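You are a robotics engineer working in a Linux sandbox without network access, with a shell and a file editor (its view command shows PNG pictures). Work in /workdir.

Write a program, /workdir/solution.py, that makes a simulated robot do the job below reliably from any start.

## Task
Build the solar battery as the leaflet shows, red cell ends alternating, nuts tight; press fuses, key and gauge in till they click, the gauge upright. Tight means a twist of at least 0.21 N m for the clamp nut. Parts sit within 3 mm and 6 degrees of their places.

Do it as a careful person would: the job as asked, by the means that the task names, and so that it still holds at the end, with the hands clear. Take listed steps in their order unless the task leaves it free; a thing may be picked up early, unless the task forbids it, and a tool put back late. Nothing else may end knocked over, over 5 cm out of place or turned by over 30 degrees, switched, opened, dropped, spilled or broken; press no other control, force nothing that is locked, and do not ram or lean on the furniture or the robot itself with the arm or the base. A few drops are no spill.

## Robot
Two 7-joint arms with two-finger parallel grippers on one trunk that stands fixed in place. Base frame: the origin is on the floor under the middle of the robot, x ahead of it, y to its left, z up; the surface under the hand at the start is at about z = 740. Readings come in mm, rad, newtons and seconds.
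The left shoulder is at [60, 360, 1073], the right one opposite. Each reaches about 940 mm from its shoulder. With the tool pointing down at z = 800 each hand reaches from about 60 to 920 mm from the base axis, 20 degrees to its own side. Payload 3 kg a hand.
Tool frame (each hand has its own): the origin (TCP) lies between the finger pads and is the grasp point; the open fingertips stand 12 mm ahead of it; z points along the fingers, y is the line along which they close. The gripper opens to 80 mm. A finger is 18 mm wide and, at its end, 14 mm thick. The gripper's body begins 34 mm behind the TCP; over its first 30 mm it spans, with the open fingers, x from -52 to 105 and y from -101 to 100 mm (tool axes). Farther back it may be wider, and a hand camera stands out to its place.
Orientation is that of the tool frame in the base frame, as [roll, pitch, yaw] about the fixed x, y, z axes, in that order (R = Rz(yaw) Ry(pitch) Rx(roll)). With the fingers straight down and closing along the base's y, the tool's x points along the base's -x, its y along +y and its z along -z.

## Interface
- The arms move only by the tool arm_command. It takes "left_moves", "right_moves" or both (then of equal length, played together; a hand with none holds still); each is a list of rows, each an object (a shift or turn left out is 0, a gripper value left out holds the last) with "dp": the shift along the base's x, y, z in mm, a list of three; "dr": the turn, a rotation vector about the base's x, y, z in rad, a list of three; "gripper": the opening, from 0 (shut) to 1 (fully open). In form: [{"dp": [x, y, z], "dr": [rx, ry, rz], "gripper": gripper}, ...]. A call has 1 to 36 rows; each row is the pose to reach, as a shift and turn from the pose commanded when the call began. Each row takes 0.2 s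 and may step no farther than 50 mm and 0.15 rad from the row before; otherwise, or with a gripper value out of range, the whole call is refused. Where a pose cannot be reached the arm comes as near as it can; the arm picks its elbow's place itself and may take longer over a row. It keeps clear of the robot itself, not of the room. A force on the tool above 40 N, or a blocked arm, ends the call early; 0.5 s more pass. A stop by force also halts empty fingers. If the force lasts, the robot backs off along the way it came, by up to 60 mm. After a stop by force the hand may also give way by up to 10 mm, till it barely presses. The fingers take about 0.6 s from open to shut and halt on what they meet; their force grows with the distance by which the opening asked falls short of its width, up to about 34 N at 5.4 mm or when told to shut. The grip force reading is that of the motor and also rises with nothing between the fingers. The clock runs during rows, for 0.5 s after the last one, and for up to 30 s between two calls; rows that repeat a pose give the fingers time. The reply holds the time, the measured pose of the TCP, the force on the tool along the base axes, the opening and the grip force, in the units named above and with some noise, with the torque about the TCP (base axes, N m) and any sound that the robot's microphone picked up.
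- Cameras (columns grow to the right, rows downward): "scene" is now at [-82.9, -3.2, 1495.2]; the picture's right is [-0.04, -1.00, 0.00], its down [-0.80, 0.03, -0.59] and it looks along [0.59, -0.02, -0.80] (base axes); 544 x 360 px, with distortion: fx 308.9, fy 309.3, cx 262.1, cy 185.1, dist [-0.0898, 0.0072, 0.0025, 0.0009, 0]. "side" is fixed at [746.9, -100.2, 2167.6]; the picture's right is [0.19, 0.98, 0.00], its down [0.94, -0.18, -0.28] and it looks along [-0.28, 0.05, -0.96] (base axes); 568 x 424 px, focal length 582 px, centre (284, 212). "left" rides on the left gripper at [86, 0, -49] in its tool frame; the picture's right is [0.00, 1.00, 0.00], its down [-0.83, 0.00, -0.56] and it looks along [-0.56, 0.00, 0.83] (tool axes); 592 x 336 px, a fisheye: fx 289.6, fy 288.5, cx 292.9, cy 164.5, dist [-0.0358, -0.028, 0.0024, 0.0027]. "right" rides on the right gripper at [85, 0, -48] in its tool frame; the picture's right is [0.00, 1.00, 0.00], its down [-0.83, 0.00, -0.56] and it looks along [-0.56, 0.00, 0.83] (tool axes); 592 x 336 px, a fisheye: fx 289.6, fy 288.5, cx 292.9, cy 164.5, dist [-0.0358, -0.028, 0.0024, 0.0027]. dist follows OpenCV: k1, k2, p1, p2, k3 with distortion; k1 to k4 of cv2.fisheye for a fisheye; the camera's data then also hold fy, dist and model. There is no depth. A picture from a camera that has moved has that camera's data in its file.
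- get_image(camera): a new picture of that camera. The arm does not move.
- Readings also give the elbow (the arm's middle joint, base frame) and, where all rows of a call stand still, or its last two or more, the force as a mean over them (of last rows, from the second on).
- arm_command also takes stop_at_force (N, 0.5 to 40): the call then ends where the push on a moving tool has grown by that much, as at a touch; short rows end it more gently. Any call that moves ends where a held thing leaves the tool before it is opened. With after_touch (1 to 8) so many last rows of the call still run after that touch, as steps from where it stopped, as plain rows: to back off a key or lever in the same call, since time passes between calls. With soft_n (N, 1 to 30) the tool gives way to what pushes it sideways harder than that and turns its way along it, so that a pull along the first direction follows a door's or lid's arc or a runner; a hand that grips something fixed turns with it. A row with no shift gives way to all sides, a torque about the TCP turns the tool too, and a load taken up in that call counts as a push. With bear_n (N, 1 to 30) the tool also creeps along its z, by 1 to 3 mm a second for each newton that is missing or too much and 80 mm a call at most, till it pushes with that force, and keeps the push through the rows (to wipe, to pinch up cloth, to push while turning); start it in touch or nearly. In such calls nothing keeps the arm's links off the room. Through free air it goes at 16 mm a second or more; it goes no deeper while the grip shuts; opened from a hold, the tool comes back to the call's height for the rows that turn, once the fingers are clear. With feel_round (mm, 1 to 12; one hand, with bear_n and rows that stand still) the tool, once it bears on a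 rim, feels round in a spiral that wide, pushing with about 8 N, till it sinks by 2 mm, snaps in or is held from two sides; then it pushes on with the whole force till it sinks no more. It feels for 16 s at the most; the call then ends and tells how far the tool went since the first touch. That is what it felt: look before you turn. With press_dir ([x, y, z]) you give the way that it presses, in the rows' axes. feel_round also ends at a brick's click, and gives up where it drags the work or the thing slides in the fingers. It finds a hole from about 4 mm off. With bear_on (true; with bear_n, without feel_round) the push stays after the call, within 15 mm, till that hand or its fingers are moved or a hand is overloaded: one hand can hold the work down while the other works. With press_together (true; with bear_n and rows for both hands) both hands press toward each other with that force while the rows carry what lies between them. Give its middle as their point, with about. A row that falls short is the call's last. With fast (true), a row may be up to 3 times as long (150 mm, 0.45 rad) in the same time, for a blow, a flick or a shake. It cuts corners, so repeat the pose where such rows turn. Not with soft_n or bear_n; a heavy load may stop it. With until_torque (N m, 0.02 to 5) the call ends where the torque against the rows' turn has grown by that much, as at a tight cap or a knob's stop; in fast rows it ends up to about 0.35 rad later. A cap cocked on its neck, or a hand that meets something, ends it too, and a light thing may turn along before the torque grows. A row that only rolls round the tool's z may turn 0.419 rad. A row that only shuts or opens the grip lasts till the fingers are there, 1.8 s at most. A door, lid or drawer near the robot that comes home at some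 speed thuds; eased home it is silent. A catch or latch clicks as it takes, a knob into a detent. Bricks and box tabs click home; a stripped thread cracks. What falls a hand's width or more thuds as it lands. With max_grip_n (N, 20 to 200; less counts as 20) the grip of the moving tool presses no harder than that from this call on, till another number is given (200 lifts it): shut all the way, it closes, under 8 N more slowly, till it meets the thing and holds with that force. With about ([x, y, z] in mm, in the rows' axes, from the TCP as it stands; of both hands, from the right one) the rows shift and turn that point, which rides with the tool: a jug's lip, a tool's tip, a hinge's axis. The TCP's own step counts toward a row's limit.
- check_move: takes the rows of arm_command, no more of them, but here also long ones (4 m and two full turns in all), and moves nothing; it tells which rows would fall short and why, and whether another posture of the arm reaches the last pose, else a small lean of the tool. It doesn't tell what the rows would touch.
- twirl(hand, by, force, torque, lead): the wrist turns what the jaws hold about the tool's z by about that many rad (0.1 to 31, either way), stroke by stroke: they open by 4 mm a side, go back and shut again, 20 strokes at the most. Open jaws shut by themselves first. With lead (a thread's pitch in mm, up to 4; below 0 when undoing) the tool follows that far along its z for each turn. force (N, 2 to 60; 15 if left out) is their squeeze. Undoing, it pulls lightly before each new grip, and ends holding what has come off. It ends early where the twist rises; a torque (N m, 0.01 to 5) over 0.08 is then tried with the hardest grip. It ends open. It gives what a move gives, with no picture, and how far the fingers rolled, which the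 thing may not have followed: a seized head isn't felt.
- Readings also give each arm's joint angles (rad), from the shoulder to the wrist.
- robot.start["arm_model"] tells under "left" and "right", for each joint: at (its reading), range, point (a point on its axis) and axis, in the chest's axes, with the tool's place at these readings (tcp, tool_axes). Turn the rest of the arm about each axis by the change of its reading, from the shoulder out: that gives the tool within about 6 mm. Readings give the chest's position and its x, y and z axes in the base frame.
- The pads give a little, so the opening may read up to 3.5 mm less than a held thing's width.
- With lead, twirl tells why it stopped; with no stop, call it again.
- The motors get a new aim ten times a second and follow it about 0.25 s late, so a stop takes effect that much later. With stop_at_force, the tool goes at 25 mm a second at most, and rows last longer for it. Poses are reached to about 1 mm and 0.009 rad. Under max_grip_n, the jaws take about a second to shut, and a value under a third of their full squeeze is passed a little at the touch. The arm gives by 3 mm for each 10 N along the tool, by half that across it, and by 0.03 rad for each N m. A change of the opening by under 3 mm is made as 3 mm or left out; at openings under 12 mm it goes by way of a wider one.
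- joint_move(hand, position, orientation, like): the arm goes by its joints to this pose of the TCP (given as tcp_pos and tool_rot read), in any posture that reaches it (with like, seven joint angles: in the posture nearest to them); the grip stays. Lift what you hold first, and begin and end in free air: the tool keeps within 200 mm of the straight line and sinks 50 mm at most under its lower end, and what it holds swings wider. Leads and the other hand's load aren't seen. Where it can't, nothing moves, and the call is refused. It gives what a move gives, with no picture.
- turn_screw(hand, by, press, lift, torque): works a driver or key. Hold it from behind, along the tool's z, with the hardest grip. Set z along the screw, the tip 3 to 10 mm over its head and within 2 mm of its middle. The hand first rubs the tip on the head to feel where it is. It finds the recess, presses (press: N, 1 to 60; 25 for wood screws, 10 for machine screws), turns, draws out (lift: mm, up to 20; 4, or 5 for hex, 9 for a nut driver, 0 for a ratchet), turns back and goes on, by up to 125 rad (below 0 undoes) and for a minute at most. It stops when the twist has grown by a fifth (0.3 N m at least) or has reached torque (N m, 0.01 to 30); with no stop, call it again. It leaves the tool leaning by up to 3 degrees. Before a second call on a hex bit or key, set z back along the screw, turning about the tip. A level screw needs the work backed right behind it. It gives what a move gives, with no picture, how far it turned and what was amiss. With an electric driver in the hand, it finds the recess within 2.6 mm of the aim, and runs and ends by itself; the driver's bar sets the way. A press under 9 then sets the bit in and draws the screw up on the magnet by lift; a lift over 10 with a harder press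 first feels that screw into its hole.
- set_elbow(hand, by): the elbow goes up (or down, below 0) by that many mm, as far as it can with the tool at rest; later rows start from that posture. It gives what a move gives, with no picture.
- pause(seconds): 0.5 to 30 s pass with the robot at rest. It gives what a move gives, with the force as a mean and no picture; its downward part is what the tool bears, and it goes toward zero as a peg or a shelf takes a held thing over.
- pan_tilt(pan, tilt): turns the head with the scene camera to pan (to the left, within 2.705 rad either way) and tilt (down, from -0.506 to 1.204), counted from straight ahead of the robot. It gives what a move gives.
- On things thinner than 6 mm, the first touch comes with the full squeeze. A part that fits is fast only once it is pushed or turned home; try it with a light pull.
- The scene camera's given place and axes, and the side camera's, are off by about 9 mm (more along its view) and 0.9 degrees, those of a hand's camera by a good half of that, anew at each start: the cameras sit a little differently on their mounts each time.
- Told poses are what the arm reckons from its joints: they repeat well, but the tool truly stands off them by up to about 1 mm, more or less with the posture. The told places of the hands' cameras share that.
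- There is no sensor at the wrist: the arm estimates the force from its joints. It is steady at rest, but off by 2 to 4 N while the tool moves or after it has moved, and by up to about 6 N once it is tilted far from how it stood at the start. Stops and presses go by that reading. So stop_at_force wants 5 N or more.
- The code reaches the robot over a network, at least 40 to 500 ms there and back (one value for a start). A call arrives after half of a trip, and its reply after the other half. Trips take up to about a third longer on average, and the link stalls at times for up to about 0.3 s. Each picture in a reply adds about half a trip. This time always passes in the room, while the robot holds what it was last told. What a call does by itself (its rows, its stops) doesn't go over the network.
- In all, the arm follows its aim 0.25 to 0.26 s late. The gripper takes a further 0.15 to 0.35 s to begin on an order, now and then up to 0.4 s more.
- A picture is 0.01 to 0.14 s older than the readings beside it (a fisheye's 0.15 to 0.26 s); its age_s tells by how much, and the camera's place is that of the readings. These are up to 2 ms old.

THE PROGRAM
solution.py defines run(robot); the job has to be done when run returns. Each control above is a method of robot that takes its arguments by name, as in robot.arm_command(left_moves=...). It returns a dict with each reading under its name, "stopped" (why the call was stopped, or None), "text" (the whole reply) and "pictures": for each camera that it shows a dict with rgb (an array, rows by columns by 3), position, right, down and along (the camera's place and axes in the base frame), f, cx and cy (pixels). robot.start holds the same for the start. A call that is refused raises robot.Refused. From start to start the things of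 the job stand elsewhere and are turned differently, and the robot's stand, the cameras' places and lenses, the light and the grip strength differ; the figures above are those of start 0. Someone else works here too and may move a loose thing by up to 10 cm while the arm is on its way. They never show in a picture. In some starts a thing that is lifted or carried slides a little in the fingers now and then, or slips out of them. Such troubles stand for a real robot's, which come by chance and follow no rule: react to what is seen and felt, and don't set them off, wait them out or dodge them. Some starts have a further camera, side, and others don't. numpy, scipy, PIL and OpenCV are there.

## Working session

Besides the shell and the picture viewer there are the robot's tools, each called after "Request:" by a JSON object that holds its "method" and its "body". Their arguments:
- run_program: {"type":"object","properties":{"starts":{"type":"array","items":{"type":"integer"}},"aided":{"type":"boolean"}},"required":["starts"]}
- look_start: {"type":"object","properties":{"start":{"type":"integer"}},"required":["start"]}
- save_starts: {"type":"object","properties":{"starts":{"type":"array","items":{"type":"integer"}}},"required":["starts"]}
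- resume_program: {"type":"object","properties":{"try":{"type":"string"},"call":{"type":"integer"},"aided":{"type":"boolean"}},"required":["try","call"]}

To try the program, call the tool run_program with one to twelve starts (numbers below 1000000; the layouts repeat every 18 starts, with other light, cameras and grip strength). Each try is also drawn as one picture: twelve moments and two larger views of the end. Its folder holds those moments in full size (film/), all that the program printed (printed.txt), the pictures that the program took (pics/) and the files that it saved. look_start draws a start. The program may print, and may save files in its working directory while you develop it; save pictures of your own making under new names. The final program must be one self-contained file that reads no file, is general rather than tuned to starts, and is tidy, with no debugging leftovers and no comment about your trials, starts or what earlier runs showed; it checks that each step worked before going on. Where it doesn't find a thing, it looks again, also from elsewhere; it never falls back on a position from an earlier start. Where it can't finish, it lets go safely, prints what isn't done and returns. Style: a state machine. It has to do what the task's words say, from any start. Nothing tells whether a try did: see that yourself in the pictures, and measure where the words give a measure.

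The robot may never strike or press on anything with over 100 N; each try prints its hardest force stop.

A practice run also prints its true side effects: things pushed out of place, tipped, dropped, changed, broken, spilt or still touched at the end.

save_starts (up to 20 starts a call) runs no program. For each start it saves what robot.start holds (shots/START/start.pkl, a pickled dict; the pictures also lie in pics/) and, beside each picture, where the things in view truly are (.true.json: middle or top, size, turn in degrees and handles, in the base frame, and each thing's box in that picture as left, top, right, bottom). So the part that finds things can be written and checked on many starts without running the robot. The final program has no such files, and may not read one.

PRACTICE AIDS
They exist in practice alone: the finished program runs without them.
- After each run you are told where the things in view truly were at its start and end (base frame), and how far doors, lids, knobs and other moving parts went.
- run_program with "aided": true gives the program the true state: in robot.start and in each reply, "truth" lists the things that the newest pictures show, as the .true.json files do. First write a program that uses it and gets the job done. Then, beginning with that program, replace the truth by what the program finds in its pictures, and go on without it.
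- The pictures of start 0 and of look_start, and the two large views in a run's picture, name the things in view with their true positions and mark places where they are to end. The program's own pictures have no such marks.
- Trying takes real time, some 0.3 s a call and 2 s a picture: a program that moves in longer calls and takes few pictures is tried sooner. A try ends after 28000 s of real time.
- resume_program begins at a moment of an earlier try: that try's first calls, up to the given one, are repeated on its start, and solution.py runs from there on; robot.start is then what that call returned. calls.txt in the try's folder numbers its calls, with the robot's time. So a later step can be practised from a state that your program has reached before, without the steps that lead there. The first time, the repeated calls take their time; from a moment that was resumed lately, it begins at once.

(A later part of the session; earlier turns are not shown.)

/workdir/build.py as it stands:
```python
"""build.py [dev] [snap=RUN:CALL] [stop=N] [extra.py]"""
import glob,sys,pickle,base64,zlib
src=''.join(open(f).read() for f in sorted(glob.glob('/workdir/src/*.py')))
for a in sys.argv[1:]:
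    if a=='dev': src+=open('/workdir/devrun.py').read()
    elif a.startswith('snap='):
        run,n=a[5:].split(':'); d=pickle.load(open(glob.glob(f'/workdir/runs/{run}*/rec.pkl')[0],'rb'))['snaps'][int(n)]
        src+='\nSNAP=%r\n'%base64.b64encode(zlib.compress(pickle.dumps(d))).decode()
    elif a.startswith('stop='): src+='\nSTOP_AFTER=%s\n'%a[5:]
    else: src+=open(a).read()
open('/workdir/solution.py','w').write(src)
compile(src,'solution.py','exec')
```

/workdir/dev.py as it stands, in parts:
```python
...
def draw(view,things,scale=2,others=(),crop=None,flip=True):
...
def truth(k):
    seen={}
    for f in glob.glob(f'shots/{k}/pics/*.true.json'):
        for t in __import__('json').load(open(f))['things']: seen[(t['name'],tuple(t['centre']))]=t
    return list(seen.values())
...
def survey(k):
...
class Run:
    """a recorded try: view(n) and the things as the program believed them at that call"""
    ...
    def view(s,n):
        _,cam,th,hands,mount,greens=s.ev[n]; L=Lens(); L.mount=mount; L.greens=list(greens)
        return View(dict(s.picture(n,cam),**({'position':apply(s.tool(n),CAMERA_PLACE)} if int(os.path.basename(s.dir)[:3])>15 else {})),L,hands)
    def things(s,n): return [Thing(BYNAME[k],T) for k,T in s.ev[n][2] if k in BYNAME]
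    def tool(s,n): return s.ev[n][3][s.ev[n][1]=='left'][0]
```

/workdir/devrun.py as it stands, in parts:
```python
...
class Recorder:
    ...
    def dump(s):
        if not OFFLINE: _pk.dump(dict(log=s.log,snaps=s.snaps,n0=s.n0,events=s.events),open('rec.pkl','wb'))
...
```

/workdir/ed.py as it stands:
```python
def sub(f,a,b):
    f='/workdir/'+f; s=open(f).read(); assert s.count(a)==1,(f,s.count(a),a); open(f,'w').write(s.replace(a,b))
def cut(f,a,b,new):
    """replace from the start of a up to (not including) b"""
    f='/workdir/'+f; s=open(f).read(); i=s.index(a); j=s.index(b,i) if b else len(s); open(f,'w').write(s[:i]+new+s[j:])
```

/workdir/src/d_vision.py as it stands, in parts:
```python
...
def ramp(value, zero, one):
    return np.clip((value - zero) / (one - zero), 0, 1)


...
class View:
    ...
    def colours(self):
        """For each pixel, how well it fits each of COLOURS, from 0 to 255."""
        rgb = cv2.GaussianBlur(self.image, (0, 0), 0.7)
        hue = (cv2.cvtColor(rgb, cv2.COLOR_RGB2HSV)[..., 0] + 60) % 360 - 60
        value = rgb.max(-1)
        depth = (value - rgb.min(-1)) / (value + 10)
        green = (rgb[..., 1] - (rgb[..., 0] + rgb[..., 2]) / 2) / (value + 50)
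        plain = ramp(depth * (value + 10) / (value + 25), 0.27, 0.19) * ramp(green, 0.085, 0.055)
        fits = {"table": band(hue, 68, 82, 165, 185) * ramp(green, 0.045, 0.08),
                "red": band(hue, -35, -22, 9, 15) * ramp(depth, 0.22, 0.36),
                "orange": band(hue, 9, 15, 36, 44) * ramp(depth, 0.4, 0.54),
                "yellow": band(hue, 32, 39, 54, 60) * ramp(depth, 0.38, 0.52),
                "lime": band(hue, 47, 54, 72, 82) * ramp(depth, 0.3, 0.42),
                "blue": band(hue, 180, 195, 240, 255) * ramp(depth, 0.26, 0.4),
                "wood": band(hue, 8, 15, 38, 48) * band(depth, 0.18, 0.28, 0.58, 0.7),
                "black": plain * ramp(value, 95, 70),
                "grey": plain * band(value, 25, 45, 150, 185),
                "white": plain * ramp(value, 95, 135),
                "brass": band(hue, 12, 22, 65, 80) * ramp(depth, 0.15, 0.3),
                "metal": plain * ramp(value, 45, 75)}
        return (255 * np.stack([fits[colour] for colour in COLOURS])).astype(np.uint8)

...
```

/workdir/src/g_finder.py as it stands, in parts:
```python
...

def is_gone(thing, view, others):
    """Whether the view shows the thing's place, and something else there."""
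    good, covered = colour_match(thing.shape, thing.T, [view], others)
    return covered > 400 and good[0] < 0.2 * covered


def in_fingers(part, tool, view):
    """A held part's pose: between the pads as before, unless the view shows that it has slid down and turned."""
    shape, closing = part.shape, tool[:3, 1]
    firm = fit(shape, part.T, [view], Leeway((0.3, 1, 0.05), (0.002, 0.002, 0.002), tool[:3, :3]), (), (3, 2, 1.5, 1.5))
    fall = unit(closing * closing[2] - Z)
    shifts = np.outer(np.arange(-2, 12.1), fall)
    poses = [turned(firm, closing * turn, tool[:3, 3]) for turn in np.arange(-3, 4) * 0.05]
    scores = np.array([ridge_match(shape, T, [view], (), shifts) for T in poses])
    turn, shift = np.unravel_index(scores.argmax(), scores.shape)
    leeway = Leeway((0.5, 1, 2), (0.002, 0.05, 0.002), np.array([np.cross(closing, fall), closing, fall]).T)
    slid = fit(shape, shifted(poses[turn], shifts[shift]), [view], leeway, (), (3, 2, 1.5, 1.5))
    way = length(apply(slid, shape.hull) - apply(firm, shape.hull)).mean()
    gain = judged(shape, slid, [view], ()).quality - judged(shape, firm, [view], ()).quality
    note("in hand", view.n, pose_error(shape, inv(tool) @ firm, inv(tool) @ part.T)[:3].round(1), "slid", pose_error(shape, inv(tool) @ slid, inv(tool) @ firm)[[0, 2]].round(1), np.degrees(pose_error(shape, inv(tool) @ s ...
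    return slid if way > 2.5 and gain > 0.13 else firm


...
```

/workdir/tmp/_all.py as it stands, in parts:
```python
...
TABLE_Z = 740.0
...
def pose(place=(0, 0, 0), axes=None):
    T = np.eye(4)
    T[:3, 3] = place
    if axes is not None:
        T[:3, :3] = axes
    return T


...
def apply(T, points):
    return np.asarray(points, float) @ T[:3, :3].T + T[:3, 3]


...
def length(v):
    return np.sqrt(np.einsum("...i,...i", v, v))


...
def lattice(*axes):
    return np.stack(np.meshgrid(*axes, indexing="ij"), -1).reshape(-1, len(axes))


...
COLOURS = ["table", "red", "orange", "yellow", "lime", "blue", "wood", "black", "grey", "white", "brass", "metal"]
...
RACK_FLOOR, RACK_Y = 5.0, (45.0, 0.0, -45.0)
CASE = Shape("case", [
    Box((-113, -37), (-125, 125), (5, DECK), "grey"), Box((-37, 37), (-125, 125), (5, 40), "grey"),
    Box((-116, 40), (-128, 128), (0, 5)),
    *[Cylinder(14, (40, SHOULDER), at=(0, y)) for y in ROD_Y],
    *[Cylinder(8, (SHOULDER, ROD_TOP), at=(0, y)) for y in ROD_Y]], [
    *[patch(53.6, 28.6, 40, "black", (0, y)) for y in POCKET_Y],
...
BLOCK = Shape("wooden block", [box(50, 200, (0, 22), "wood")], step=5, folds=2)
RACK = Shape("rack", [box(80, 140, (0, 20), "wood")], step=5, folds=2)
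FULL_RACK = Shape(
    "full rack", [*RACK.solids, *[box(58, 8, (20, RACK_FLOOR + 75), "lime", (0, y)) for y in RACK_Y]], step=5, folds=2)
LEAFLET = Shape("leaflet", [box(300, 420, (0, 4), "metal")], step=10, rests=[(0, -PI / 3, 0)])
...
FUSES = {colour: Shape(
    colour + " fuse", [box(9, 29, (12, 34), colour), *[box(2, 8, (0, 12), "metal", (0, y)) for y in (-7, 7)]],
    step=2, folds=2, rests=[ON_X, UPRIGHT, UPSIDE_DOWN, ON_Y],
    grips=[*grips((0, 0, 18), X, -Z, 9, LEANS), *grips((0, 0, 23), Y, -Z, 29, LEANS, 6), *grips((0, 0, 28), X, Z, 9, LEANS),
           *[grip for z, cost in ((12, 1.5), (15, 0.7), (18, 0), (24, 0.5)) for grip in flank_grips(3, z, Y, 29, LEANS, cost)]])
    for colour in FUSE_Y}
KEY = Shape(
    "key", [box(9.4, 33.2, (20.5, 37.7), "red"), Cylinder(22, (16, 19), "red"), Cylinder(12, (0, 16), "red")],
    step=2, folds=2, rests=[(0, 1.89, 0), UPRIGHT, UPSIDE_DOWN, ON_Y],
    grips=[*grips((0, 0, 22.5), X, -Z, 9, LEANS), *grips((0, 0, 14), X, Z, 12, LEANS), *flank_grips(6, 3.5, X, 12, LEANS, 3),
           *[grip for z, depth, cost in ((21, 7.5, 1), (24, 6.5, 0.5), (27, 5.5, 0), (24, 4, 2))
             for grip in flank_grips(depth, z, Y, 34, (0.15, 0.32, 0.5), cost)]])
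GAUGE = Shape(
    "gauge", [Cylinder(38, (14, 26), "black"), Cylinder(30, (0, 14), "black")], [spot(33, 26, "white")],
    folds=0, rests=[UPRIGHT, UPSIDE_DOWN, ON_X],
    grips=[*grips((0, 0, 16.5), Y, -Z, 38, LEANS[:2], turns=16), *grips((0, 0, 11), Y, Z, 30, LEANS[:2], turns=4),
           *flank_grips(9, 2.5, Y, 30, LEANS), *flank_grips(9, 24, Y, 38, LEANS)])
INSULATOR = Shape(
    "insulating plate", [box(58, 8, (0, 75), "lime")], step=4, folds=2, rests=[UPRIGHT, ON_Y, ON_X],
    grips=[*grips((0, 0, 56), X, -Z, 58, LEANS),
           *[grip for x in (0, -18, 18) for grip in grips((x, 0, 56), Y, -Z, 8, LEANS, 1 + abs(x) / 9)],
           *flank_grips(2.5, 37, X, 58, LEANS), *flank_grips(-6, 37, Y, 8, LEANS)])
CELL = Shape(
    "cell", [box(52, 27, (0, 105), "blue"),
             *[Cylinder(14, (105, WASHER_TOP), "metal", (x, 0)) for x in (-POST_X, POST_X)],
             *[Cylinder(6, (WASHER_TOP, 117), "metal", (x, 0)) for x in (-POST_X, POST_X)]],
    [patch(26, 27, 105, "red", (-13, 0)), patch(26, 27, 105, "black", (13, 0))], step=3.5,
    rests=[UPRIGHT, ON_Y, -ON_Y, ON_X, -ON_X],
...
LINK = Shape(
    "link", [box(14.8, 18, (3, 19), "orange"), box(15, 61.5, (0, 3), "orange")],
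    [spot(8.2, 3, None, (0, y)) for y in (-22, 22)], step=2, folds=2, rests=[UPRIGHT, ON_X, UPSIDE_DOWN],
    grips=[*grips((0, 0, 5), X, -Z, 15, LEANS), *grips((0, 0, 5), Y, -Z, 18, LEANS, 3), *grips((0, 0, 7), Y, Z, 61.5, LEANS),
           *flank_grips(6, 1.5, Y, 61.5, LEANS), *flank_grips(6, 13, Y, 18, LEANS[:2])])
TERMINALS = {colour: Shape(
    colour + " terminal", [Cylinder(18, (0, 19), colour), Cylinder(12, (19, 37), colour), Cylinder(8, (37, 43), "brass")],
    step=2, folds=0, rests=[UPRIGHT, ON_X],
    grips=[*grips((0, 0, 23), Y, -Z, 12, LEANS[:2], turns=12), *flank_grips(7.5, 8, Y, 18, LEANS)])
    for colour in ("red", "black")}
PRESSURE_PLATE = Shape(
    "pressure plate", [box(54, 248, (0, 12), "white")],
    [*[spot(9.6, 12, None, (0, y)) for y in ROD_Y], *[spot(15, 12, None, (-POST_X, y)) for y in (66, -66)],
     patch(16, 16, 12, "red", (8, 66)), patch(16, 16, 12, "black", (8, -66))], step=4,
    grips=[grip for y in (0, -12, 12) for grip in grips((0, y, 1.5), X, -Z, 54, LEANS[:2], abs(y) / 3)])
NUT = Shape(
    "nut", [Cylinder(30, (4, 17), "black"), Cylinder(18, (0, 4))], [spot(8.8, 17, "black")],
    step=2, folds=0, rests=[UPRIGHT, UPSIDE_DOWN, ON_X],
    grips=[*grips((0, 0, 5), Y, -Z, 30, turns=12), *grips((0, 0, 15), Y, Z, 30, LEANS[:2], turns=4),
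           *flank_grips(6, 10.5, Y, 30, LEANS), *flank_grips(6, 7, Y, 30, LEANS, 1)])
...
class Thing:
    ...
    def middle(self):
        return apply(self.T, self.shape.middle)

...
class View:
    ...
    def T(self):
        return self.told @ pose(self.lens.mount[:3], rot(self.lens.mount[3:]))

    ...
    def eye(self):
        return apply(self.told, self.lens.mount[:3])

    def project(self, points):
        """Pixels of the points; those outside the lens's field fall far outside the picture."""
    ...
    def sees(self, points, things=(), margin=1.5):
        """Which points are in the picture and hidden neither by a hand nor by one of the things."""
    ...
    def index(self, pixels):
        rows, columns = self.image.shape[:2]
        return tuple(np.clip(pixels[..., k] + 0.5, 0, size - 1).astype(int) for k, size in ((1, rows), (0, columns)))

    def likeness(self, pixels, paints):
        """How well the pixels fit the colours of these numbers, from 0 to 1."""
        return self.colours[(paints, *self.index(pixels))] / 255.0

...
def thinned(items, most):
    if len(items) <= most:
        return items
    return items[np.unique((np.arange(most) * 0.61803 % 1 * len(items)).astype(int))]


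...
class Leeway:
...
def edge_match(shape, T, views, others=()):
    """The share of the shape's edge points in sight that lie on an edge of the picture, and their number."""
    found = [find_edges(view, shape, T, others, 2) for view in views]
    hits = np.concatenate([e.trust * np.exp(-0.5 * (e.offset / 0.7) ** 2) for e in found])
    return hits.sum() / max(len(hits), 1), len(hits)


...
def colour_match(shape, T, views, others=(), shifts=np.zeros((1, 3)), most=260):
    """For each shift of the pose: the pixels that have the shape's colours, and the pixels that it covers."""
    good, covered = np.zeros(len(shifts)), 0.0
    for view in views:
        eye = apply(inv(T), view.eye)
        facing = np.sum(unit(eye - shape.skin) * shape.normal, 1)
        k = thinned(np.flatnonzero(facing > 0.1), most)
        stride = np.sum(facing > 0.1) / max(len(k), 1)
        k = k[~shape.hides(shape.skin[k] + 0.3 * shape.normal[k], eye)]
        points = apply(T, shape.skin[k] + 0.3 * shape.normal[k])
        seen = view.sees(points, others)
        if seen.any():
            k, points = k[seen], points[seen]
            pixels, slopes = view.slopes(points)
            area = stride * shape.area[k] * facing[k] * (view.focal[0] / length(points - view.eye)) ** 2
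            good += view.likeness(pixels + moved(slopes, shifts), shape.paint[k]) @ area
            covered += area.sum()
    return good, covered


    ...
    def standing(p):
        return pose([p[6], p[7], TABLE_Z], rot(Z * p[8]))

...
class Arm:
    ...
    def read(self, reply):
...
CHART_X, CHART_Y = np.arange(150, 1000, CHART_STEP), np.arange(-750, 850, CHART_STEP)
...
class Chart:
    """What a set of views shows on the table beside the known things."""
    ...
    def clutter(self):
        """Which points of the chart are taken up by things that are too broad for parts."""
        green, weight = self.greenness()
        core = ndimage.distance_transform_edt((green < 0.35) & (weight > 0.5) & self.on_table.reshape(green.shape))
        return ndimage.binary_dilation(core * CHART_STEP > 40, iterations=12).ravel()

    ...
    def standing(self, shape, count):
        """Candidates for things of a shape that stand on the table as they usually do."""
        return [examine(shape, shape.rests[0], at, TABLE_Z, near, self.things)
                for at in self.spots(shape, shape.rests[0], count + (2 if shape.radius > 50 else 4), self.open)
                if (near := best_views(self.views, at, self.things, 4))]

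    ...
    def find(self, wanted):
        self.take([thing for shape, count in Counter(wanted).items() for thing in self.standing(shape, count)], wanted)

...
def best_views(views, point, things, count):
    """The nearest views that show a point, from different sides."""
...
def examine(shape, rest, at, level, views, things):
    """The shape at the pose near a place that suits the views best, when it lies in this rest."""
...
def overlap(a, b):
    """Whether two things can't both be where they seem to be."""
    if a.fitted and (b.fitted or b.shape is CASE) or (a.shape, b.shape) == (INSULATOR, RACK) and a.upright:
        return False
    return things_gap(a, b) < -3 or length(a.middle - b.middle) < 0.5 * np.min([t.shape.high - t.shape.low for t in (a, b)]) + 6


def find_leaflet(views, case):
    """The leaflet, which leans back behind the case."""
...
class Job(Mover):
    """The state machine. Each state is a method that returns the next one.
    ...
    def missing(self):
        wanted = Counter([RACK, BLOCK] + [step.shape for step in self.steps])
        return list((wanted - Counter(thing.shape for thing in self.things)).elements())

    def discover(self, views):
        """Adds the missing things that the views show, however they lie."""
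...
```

View /workdir/tmp/a.png

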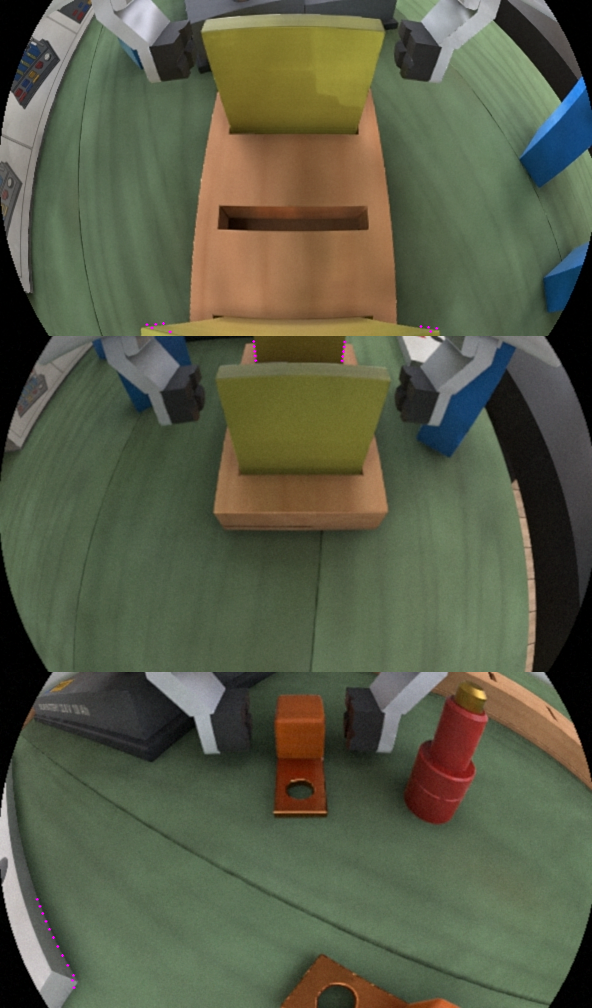

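```bash
cd /workdir && export OMP_NUM_THREADS=1 OPENBLAS_NUM_THREADS=1; python3 - <<'E'
from ed import *
cut('src/g_finder.py','def is_gone(','def in_fingers(','''def is_gone(thing, view, others):
    """Whether the view shows the bare table where the thing should be."""
    points = apply(thing.T, thinned(thing.shape.skin, 200))
    points = points[seen] if (seen := view.sees(points, others)).mean() > 0.5 else None
    return points is not None and view.likeness(view.project(points), COLOURS.index("table")).mean() > 0.7


''')
sub('src/g_finder.py','''    points = points[seen] if (seen := view.sees(points, others)).mean() > 0.5 else None
    return points is not None and view.likeness(view.project(points), COLOURS.index("table")).mean() > 0.7
''','''    seen = view.sees(points, others)
    return seen.mean() > 0.5 and view.likeness(view.project(points[seen]), COLOURS.index("table")).mean() > 0.7
''')
E
cat > t11.py <<'E'
from dev import *
for d in sorted(glob.glob('runs/'+sys.argv[1]+'*')):
    R=Run(os.path.basename(d)); vals=[]
    for n in sorted(R.ev)[20::2]:
        th=R.things(n); v=R.view(n)
        for t in th:
            if t.shape in (CASE,LEAFLET) or length(t.middle-R.tool(n)[:3,3])>280: continue
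            oth=[o for o in th if o is not t]
            P=apply(t.T,thinned(t.shape.skin,200)); seen=v.sees(P,oth)
            if seen.mean()>0.5:
                x=v.likeness(v.project(P[seen]),0).mean(); vals.append(x)
                if x>0.4: print(d,n,t.shape.name,t.middle.round(0),round(x,2))
    print(d,len(vals),np.percentile(vals,[50,90,99]))
E
python3 t11.py 015 | tail -50
```

```text
runs/015_start10 120 black terminal [740. 136. 761.] 0.46
runs/015_start10 128 black terminal [740. 136. 761.] 0.43
runs/015_start10 170 black terminal [740. 136. 761.] 0.43
runs/015_start10 201 black terminal [740. 136. 761.] 0.46
runs/015_start10 270 black terminal [740. 136. 761.] 0.44
runs/015_start10 290 black terminal [740. 136. 761.] 0.44
runs/015_start10 310 black terminal [740. 136. 761.] 0.47
runs/015_start10 316 black terminal [740. 136. 761.] 0.41
runs/015_start10 330 black terminal [740. 136. 761.] 0.47
runs/015_start10 336 black terminal [740. 136. 761.] 0.4
runs/015_start10 352 black terminal [740. 136. 761.] 0.48
runs/015_start10 373 black terminal [740. 136. 761.] 0.4
runs/015_start10 379 black terminal [740. 136. 761.] 0.45
runs/015_start10 395 black terminal [740. 136. 761.] 0.51
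runs/015_start10 401 black terminal [740. 136. 761.] 0.42
runs/015_start10 416 black terminal [740. 136. 761.] 0.44
runs/015_start10 422 black terminal [740. 136. 761.] 0.41
runs/015_start10 450 nut [ 582. -302.  748.] 0.42
runs/015_start10 470 black terminal [740. 136. 761.] 0.51
runs/015_start10 427 [0.   0.22 0.47]
runs/015_start12 129 black terminal [ 510. -507.  761.] 0.5
runs/015_start12 373 [0.   0.04 0.33]
runs/015_start19 109 [0.01 0.16 0.31]
runs/015_start24 60 nut [ 714. -431.  748.] 0.42
runs/015_start24 265 black terminal [ 455. -356.  761.] 0.52
runs/015_start24 275 black terminal [ 455. -356.  761.] 0.57
runs/015_start24 342 [0.   0.13 0.39]
runs/015_start7 45 black terminal [ 357. -295.  761.] 0.5
runs/015_start7 234 black terminal [ 357. -295.  761.] 0.41
runs/015_start7 443 black terminal [ 357. -295.  761.] 0.53
runs/015_start7 448 black terminal [ 357. -295.  761.] 0.53
runs/015_start7 386 [0.   0.14 0.4 ]
runs/015_start9 121 black terminal [ 535. -435.  761.] 0.63
runs/015_start9 445 black terminal [ 535. -435.  761.] 0.45
runs/015_start9 462 black terminal [ 535. -435.  761.] 0.47
runs/015_start9 466 link [ 715. -266.  749.] 1.0
runs/015_start9 331 [0.   0.05 0.43]
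```

```bash
cd /workdir && export OMP_NUM_THREADS=1 OPENBLAS_NUM_THREADS=1; python3 - <<'E'
from ed import *
sub('src/g_finder.py','COLOURS.index("table")).mean() > 0.7','COLOURS.index("table")).mean() > 0.8')
E
python3 build.py dev && python3 smoke.py 2 | cut -c1-200 | grep -v '^\.\.\.' | tail -3; cat t4.py | head -30
```

```text
not done: red fuse, blue fuse, yellow fuse, key, gauge, insulating plate, insulating plate, insulating plate, cell, cell, cell, cell, link, link, link, red terminal, black terminal, pressure plate, nu
calls 217 cpu 4 done 0 troubles [('red fuse', 8)]
start 2 calls 121 rows 821
from dev import *
NAMES={'battery cell':CELL,'insulating plate':INSULATOR,'copper link':LINK,'red terminal':TERMINALS['red'],'black terminal':TERMINALS['black'],'pressure plate':PRESSURE_PLATE,'clamp nut':NUT,'red fuse':FUSES['red']}
for k in map(int,sys.argv[1:]):
    s,V,views,case=survey(k); t0=time.time()
    vs=[v for c,v,n in V if c in('left','right')]
    L=find_leaflet(vs,case); things=[case,L]
    print('start',k,'leaflet',apply(inv(case.T),L.middle),round(heading(L.T),2),round(L.quality,2),round(time.time()-t0,1))
    chart=Chart(views,things); rej=[]
    for group in ([PRESSURE_PLATE,FULL_RACK,BLOCK]+[CELL]*4,[LINK]*3+[GAUGE,KEY,NUT,NUT]+list(FUSES.values()),list(TERMINALS.values())):
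        f=chart.find(group); things+=f
        for t in f: group.remove(t.shape)
        if group: print('   MISSING',[g.name for g in group])
        rej+=sorted([t for t in chart.pool if t not in f and not any(u.shape is t.shape and overlap(u,t) for u in f)],key=lambda t:-t.quality)[:3]
    tr=truth(k); line=''
    for t in things[2:]:
        e=[length(np.array(x['centre'][:2])-t.middle[:2]) for x in tr if NAMES.get(x['name']) is t.shape]
        line+=f"{t.shape.name[:3]}{t.shape.name[-2:]} {t.quality:.2f}"+(f"({min(e):.1f})" if e else '')+' '
        if t.shape in(CELL,PRESSURE_PLATE): line+=(lambda a:'' if abs(a-90)<3 else '[%d!] '%a)(round(np.degrees(wrap(heading(t.T)-np.radians([x for x in tr if NAMES.get(x['name']) is t.shape][np.argmin(e)]['yaw'])))))
    print('   ',' '.join(w for w in line.replace(' 0.','.').split() if '!' in w or '.5' in w[:7] or ('(' in w and float(w[w.index('(')+1:-1])>2.5)),'| rej',[(t.shape.name,round(t.quality,2)) for t in rej if t.quality>0.5],round(time.time()-t0,1))
    pickle.dump([(t.shape.name,t.T,t.quality) for t in things],open(f'tmp/things{k}.pkl','wb'))
```

```bash
cd /workdir && export OMP_NUM_THREADS=1 OPENBLAS_NUM_THREADS=1; cat > t12.py <<'E'
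"""the survey's finder on recorded views"""
from dev import *
NAMES={'battery cell':CELL,'insulating plate':INSULATOR,'copper link':LINK,'red terminal':TERMINALS['red'],'black terminal':TERMINALS['black'],'pressure plate':PRESSURE_PLATE,'clamp nut':NUT,'red fuse':FUSES['red']}
def note(*a): pass
for k in map(int,sys.argv[1:]):
    s,V,views,case=survey(k); t0=time.time()
    class Rb: start=s
    self=Job(Rb); self.case=case
    chart = Chart(views, [self.case, find_leaflet(views, self.case)])
    chart.find([PRESSURE_PLATE, FULL_RACK, BLOCK] + [CELL] * 4)
    chart.find([LINK] * 3 + [GAUGE, KEY, NUT, NUT, *FUSES.values()])
    chart.find(list(TERMINALS.values()))
    cl=chart.clutter()
    self.things, self.on_table = chart.things, chart.on_table & ~cl
    for thing in list(self.things):
        if thing.shape is FULL_RACK:
            thing.shape = RACK
            self.things += [Thing(INSULATOR, thing.T @ pose([0, y, RACK_FLOOR])) for y in RACK_Y]
    m=[x.name for x in self.missing()]; n=len(self.things); t1=time.time()
    self.discover(views)
    tr=truth(k); line=''
    for t in self.things[2:]:
        e=[length(np.array(x['centre'][:2])-t.middle[:2]) for x in tr if NAMES.get(x['name']) is t.shape]
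        if (e and min(e)>2.5) or 0<t.quality<0.62 or t in self.things[n:]: line+=f"{t.shape.name} {t.quality:.2f}"+(f"({min(e):.1f})" if e else '')+(' up %s'%t.T[2,:3] if t in self.things[n:] else '')+'; '
    g=lattice(CHART_X,CHART_Y)[cl&chart.on_table]
    print(k,'missing',m,[x.name for x in self.missing()],line,'clutter',len(g),g.min(0) if len(g) else '',g.max(0) if len(g) else '',round(t1-t0),round(time.time()-t1))
    pickle.dump([(('full rack' if t.shape is RACK else t.shape.name),t.T,t.quality) for t in self.things if t.shape is not INSULATOR],open(f'tmp/things{k}.pkl','wb'))
E
(python3 t12.py 2 0 1 3 4 5 > tmp/o1 2>&1 & python3 t12.py 8 6 11 14 16 > tmp/o2 2>&1; wait); cat tmp/o1 tmp/o2 | cut -c1-300
```

```text
2 missing ['red fuse'] [] black terminal 0.61(0.5); red fuse 0.68(0.8) up [-0.91 -0.04 -0.41];  clutter 0   13 3
0 missing [] [] cell 0.57(1.8);  clutter 404 [ 750. -705.] [ 875. -570.] 12 0
1 missing [] [] black terminal 0.61(0.5);  clutter 0   12 0
3 missing [] []  clutter 0   13 0
4 missing [] []  clutter 0   12 0
5 missing [] [] red terminal 0.61(0.8);  clutter 0   13 0
8 missing [] [] black terminal 0.58(0.5);  clutter 0   14 0
6 missing [] [] cell 0.63(3.2); cell 0.61(0.8); nut 0.78(2.8);  clutter 0   13 0
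11 missing [] []  clutter 0   12 0
14 missing ['black terminal'] ['black terminal'] red fuse 0.62(3.3); gauge 0.61;  clutter 0   13 3
16 missing [] [] red terminal 0.58(1.0);  clutter 0   12 0
```

```bash
cd /workdir && export OMP_NUM_THREADS=1 OPENBLAS_NUM_THREADS=1; cat > t13.py <<'E'
sys_argv=None
import sys; sys.argv=['x','14']
exec(open('t12.py').read().replace("pickle.dump(","(lambda *a:0)(").replace("open(f'tmp/things{k}.pkl','wb')","0"))
c=[x for x in tr if x['name']=='black terminal'][0]; print(c['centre'])
ch=Chart(views,self.things,self.on_table)
print([(t.middle.round(0),round(t.quality,2)) for t in ch.standing(TERMINALS['black'],1)])
near=best_views(views,c['centre'],self.things,4)
t=examine(TERMINALS['black'],np.eye(3),np.array(c['centre']),TABLE_Z,near,self.things); print(t.middle,t.quality,colour_match(t.shape,t.T,near,self.things),edge_match(t.shape,t.T,near,self.things),[o.shape.name for o in self.things if overlap(t,o)])
cv2.imwrite('tmp/a.png',np.hstack([draw(v,[t]+self.things[2:],3,crop=(t.middle,120)) for v in near])[...,::-1])
E
python3 t13.py
```

```text
14 missing ['black terminal'] ['black terminal'] red fuse 0.62(3.3); gauge 0.61;  clutter 0   16 3
[379.0, -325.0, 761.0]
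[(array([ 377., -323.,  761.]), 0.5), (array([ 915., -453.,  762.]), 0.09), (array([ 938., -463.,  761.]), 0.13), (array([ 883., -572.,  762.]), 0.24), (array([ 400., -633.,  762.]), 0.12)]
[ 377.62 -323.05  761.5 ] 0.5029575066158214 (array([500.6]), np.float64(987.368576725535)) (np.float64(0.5178054469005404), 349) []
```

View /workdir/tmp/a.png

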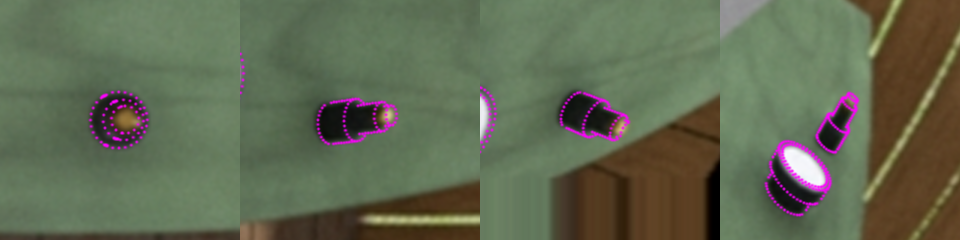

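```bash
cd /workdir && export OMP_NUM_THREADS=1 OPENBLAS_NUM_THREADS=1; python3 - <<'E'
from ed import *
sub('src/d_vision.py','"black": plain * ramp(value, 95, 70),','"black": np.maximum(plain * ramp(value, 95, 70), ramp(value, 58, 40) * ramp(depth, 0.45, 0.35)),')
sub('t12.py',"0<t.quality<0.62","0<t.quality<0.62 or t.shape.colour=='black'")
E
(python3 t12.py 2 0 1 3 4 5 > tmp/o1 2>&1 & python3 t12.py 8 6 11 14 16 > tmp/o2 2>&1; wait); cat tmp/o1 tmp/o2 | cut -c1-300
```

```text
2 missing ['red fuse'] [] nut 0.74(0.2); nut 0.73(0.3); gauge 0.70; black terminal 0.68(0.5); red fuse 0.68(0.8) up [-0.91 -0.04 -0.41];  clutter 0   12 3
0 missing [] [] nut 0.82(1.9); gauge 0.77; nut 0.76(0.9); black terminal 0.73(1.0);  clutter 404 [ 750. -705.] [ 875. -570.] 14 0
1 missing [] [] nut 0.83(0.9); nut 0.82(1.4); gauge 0.76; black terminal 0.68(0.5);  clutter 0   14 0
3 missing [] [] nut 0.83(1.9); nut 0.81(1.5); gauge 0.76; black terminal 0.70(0.1);  clutter 0   14 0
4 missing [] [] nut 0.83(1.0); nut 0.82(0.3); gauge 0.70; black terminal 0.72(1.0);  clutter 0   12 0
5 missing [] [] nut 0.81(1.1); nut 0.75(1.0); gauge 0.73; black terminal 0.71(0.8); red terminal 0.61(0.8);  clutter 0   13 0
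8 missing [] [] nut 0.77(0.7); nut 0.75(1.2); gauge 0.66; black terminal 0.68(0.5);  clutter 0   13 0
6 missing [] [] cell 0.63(3.2); cell 0.61(0.8); nut 0.82(2.8); nut 0.78(0.9); gauge 0.71; black terminal 0.69(2.2);  clutter 0   14 0
11 missing [] [] nut 0.76(0.8); gauge 0.75; nut 0.75(0.8); black terminal 0.69(0.5);  clutter 0   15 0
14 missing [] [] nut 0.65(1.3); nut 0.63(2.0); gauge 0.62; red fuse 0.62(3.3); black terminal 0.58(2.5);  clutter 0   14 0
16 missing [] [] nut 0.85(2.0); nut 0.83(1.6); gauge 0.65; black terminal 0.70(1.7); red terminal 0.58(1.0);  clutter 0   12 0
```

```bash
cd /workdir && export OMP_NUM_THREADS=1 OPENBLAS_NUM_THREADS=1; grep -n '"black": np.max' src/d_vision.py; python3 build.py dev && (python3 smoke.py 2 | cut -c1-160 | grep -v '^\.\.\.' | tail -3 & python3 smoke.py 14 | cut -c1-160 | grep -v '^\.\.\.' | tail -3; wait)
```

```text
129:                "black": np.maximum(plain * ramp(value, 95, 70), ramp(value, 58, 40) * ramp(depth, 0.45, 0.35)),
the battery is built
calls 519 cpu 22 done 20 troubles []
start 2 calls 330 rows 2482
the battery is built
calls 556 cpu 26 done 20 troubles []
start 14 calls 354 rows 2698
```

Request:
{"method": "run_program", "body": {"starts": [20,21,22,23,26,29,31,32,33,34,35,36]}}

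```text
start 20: the program ran to its end; ended at 544 s after 218 calls; force stops 0; side effects: none; picture: runs/016_start20/film.png
truly, at the start (base frame, mm): battery cell middle [639.0, 82.0, 798.0], turned -1.0 degrees; battery cell middle [574.0, 182.0, 798.0], turned -26.0 degrees; battery cell middle [440.0, 351.0, 798.0], turned 146.0 degrees; battery cell middle [735.0, 227.0, 798.0], turned -138.0 degrees; insulating plate middle [352.0, 229.0, 782.0], turned -79.0 degrees; copper link middle [430.0, -448.0, 749.0], turned -174.0 degrees; insulating plate middle [361.0, 185.0, 782.0], turned -79.0 degrees; copper link middle [527.0, -235.0, 749.0], turned -87.0 degrees; insulating plate middle [369.0, 140.0, 782.0], turned -79.0 degrees; copper link middle [451.0, -242.0, 749.0], turned -136.0 degrees; red terminal middle [479.0, -322.0, 761.0], turned 85.0 degrees; black terminal middle [322.0, -272.0, 761.0], turned -145.0 degrees; pressure plate middle [371.0, -43.0, 746.0], turned -97.0 degrees; clamp nut middle [367.0, -201.0, 748.0], turned 0.0 degrees; clamp nut middle [373.0, -286.0, 748.0], turned -170.0 degrees; red fuse middle [327.0, -126.0, 751.0], turned -97.0 degrees
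truly, at the end (base frame, mm): battery cell middle [639.0, 82.0, 798.0], turned -1.0 degrees; battery cell middle [574.0, 182.0, 798.0], turned -26.0 degrees; battery cell middle [440.0, 351.0, 798.0], turned 146.0 degrees; battery cell middle [735.0, 227.0, 798.0], turned -138.0 degrees; insulating plate middle [352.0, 229.0, 782.0], turned -79.0 degrees; copper link middle [430.0, -448.0, 749.0], turned -174.0 degrees; insulating plate middle [361.0, 185.0, 782.0], turned -79.0 degrees; copper link middle [527.0, -235.0, 749.0], turned -87.0 degrees; insulating plate middle [369.0, 140.0, 782.0], turned -79.0 degrees; copper link middle [451.0, -242.0, 749.0], turned -136.0 degrees; red terminal middle [479.0, -322.0, 761.0], turned 85.0 degrees; black terminal middle [322.0, -272.0, 761.0], turned -145.0 degrees; pressure plate middle [371.0, -43.0, 746.0], turned -97.0 degrees; clamp nut middle [367.0, -201.0, 748.0], turned 0.0 degrees; clamp nut middle [373.0, -286.0, 748.0], turned -170.0 degrees; red fuse middle [490.0, 48.0, 777.0], turned -90.0 degrees
.    0.    0.01] 0.85
@189 blue fuse at [425. -48. 745.] right w29 p[-11.   0.  16.] z[ 0.96  0.   -0.3 ] > w29 p[ 1.  0. 37.] z[-0.3  -0.   -0.96] to [490.   2. 760.] yaw -0.0 cpu 49
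    sight 192 [ 0.3  0.4 -1.7] [-0.  -0.  -0.9] 0.76 
    sight 194 [-0.3 -0.1 -0. ] [0.  0.1 1.2] 0.75 
blue fuse: the right hand met something on its way to the blue fuse
    FOUND blue fuse [425. -48. 744.] up [-1.  0.  0.] 0.85
@205 blue fuse at [425. -48. 744.] right w29 p[-12.   0.  16.] z[ 0.9   0.   -0.43] > w29 p[ 1.  0. 38.] z[-0.43  0.   -0.9 ] to [490.   2. 760.] yaw 3.1 cpu 52
    sight 211 [ 0.7 -0.2  0.3] [0.  0.  0.4] 0.81 
    sight 213 [-0.4  0.   0.6] [-0.  -0.  -0.1] 0.74 
blue fuse: the right hand met something on its way to the blue fuse
not done: blue fuse, yellow fuse, key, gauge, insulating plate, insulating plate, insulating plate, cell, cell, cell, cell, link, link, link, red terminal, black terminal, pressure plate, nut, nut
............................................................................................................................................................................................................................................................................................................................................................................................................................................................................................................................................................................................................................................................................................................................................................................................................................................................................................................................................................................................................................................................................................................................................................................................................................................................................................................................................................................................................................................................................................................................................................
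calls 218 cpu 52 done 1 troubles [('blue fuse', 8)]

start 21: the program ran to its end; ended at 1260 s after 569 calls; force stops 0; side effects: none; picture: runs/016_start21/film.png
truly, at the start (base frame, mm): battery cell middle [656.0, 310.0, 798.0], turned 113.0 degrees; battery cell middle [346.0, 537.0, 798.0], turned -90.0 degrees; battery cell middle [764.0, 524.0, 798.0], turned -136.0 degrees; battery cell middle [685.0, 582.0, 798.0], turned -41.0 degrees; insulating plate middle [502.0, 383.0, 782.0], turned -63.0 degrees; copper link middle [524.0, -260.0, 749.0], turned -67.0 degrees; insulating plate middle [522.0, 343.0, 782.0], turned -63.0 degrees; copper link middle [416.0, -378.0, 749.0], turned -3.0 degrees; insulating plate middle [543.0, 303.0, 782.0], turned -63.0 degrees; copper link middle [554.0, -402.0, 749.0], turned -29.0 degrees; red terminal middle [397.0, -90.0, 761.0], turned 81.0 degrees; black terminal middle [413.0, 25.0, 761.0], turned 129.0 degrees; pressure plate middle [356.0, 196.0, 746.0], turned 93.0 degrees; clamp nut middle [688.0, -208.0, 748.0], turned -122.0 degrees; clamp nut middle [612.0, -328.0, 748.0], turned -113.0 degrees; red fuse middle [507.0, -170.0, 744.0], turned 112.0 degrees
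truly, at the end (base frame, mm): battery cell middle [570.0, 122.0, 806.0], turned 90.0 degrees; battery cell middle [569.0, 78.0, 806.0], turned -91.0 degrees; battery cell middle [569.0, 33.0, 806.0], turned 90.0 degrees; battery cell middle [569.0, 166.0, 806.0], turned -91.0 degrees; insulating plate middle [570.0, 143.0, 785.0], turned 90.0 degrees; copper link middle [555.0, 100.0, 865.0], turned -90.0 degrees; insulating plate middle [569.0, 56.0, 785.0], turned -90.0 degrees; copper link middle [585.0, 54.0, 865.0], turned 90.0 degrees; insulating plate middle [570.0, 100.0, 785.0], turned -90.0 degrees; copper link middle [585.0, 144.0, 865.0], turned 90.0 degrees; red terminal middle [554.0, 166.0, 877.0], turned 80.0 degrees; black terminal middle [554.0, 33.0, 877.0], turned 129.0 degrees; pressure plate middle [570.0, 99.0, 881.0], turned -90.0 degrees; clamp nut middle [569.0, -10.0, 896.0], turned -145.0 degrees; clamp nut middle [570.0, 210.0, 896.0], turned -133.0 degrees; red fuse middle [490.0, 198.0, 777.0], turned 90.0 degrees
yaw -0.0 cpu 61
    sight 540 [-0.4 -0.5 -0.7] [0. 0. 0.] 0.78 
    sight 542 [-0.3  0.3  0.9] [ 0.1  0.1 -0. ] 0.75 
    sight 545 [ 0.1  0.1 -0.1] [ 0.1 -0.1 -0.1] 0.73 
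    in hand 547 [-0.1  0.2 -0. ] slid [-0.  -0.1] -0.2 0.07 0.71 0.01 
    in hand 550 [-0.1  0.2 -0. ] slid [ 0.  -0.1] -0.0 0.07 0.72 0.0 
    case [0.45 0.46 0.13] 0.73 182
    in hand 552 [-0.  -0.1 -0. ] slid [-0.  0.] -0.3 0.09 0.7 -0.0 
    case [ 0.3   0.66 -0.39] 0.75 358
    sunk [-0.42  0.37  9.05] [ 1.5 -0.5 -0.4]
      [555] twirl: fingers rolled: 16.93 | strokes: 6
    twirl False [0.1  0.   2.27]
      [557] twirl: fingers rolled: 15.882 | strokes: 6
    twirl False [-0.1   0.5  -4.23]
      [559] twirl: fingers rolled: 7.994 | strokes: 8 | stopped: the twist at the wrist rose to the torque asked for
    twirl True [ 0.3   0.1  -0.53]
    case [-0.21 -0.42  0.23] 0.74 235
    check [-0.21 -0.25  0.06] [ 0.3 -0.7 -0. ] 0.73
the battery is built
............................................................................................................................................................................................................................................................................................................................................................................................................................................................................................................................................................................................................................................................................................................................................................................................................................................................................................................................................................................................................................................................................................................................................................................................................................................................................................................................................................................................................................................................................................................................................................
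calls 569 cpu 62 done 20 troubles [('pressure plate', 1)]

start 22: the program ran to its end; ended at 1441 s after 642 calls; force stops 0; side effects: none; picture: runs/016_start22/film.png
truly, at the start (base frame, mm): battery cell middle [756.0, 428.0, 798.0], turned 35.0 degrees; battery cell middle [664.0, 361.0, 798.0], turned -102.0 degrees; battery cell middle [655.0, 420.0, 798.0], turned -60.0 degrees; battery cell middle [715.0, 654.0, 798.0], turned -124.0 degrees; insulating plate middle [517.0, 508.0, 782.0], turned -105.0 degrees; copper link middle [510.0, -32.0, 749.0], turned -12.0 degrees; insulating plate middle [505.0, 464.0, 782.0], turned -105.0 degrees; copper link middle [496.0, -98.0, 749.0], turned 135.0 degrees; insulating plate middle [493.0, 421.0, 782.0], turned -105.0 degrees; copper link middle [505.0, -223.0, 749.0], turned 176.0 degrees; red terminal middle [489.0, -321.0, 761.0], turned 5.0 degrees; black terminal middle [365.0, 50.0, 761.0], turned -173.0 degrees; pressure plate middle [449.0, 139.0, 746.0], turned -94.0 degrees; clamp nut middle [608.0, -299.0, 748.0], turned 180.0 degrees; clamp nut middle [432.0, -105.0, 748.0], turned 103.0 degrees; red fuse middle [560.0, -142.0, 744.0], turned 44.0 degrees
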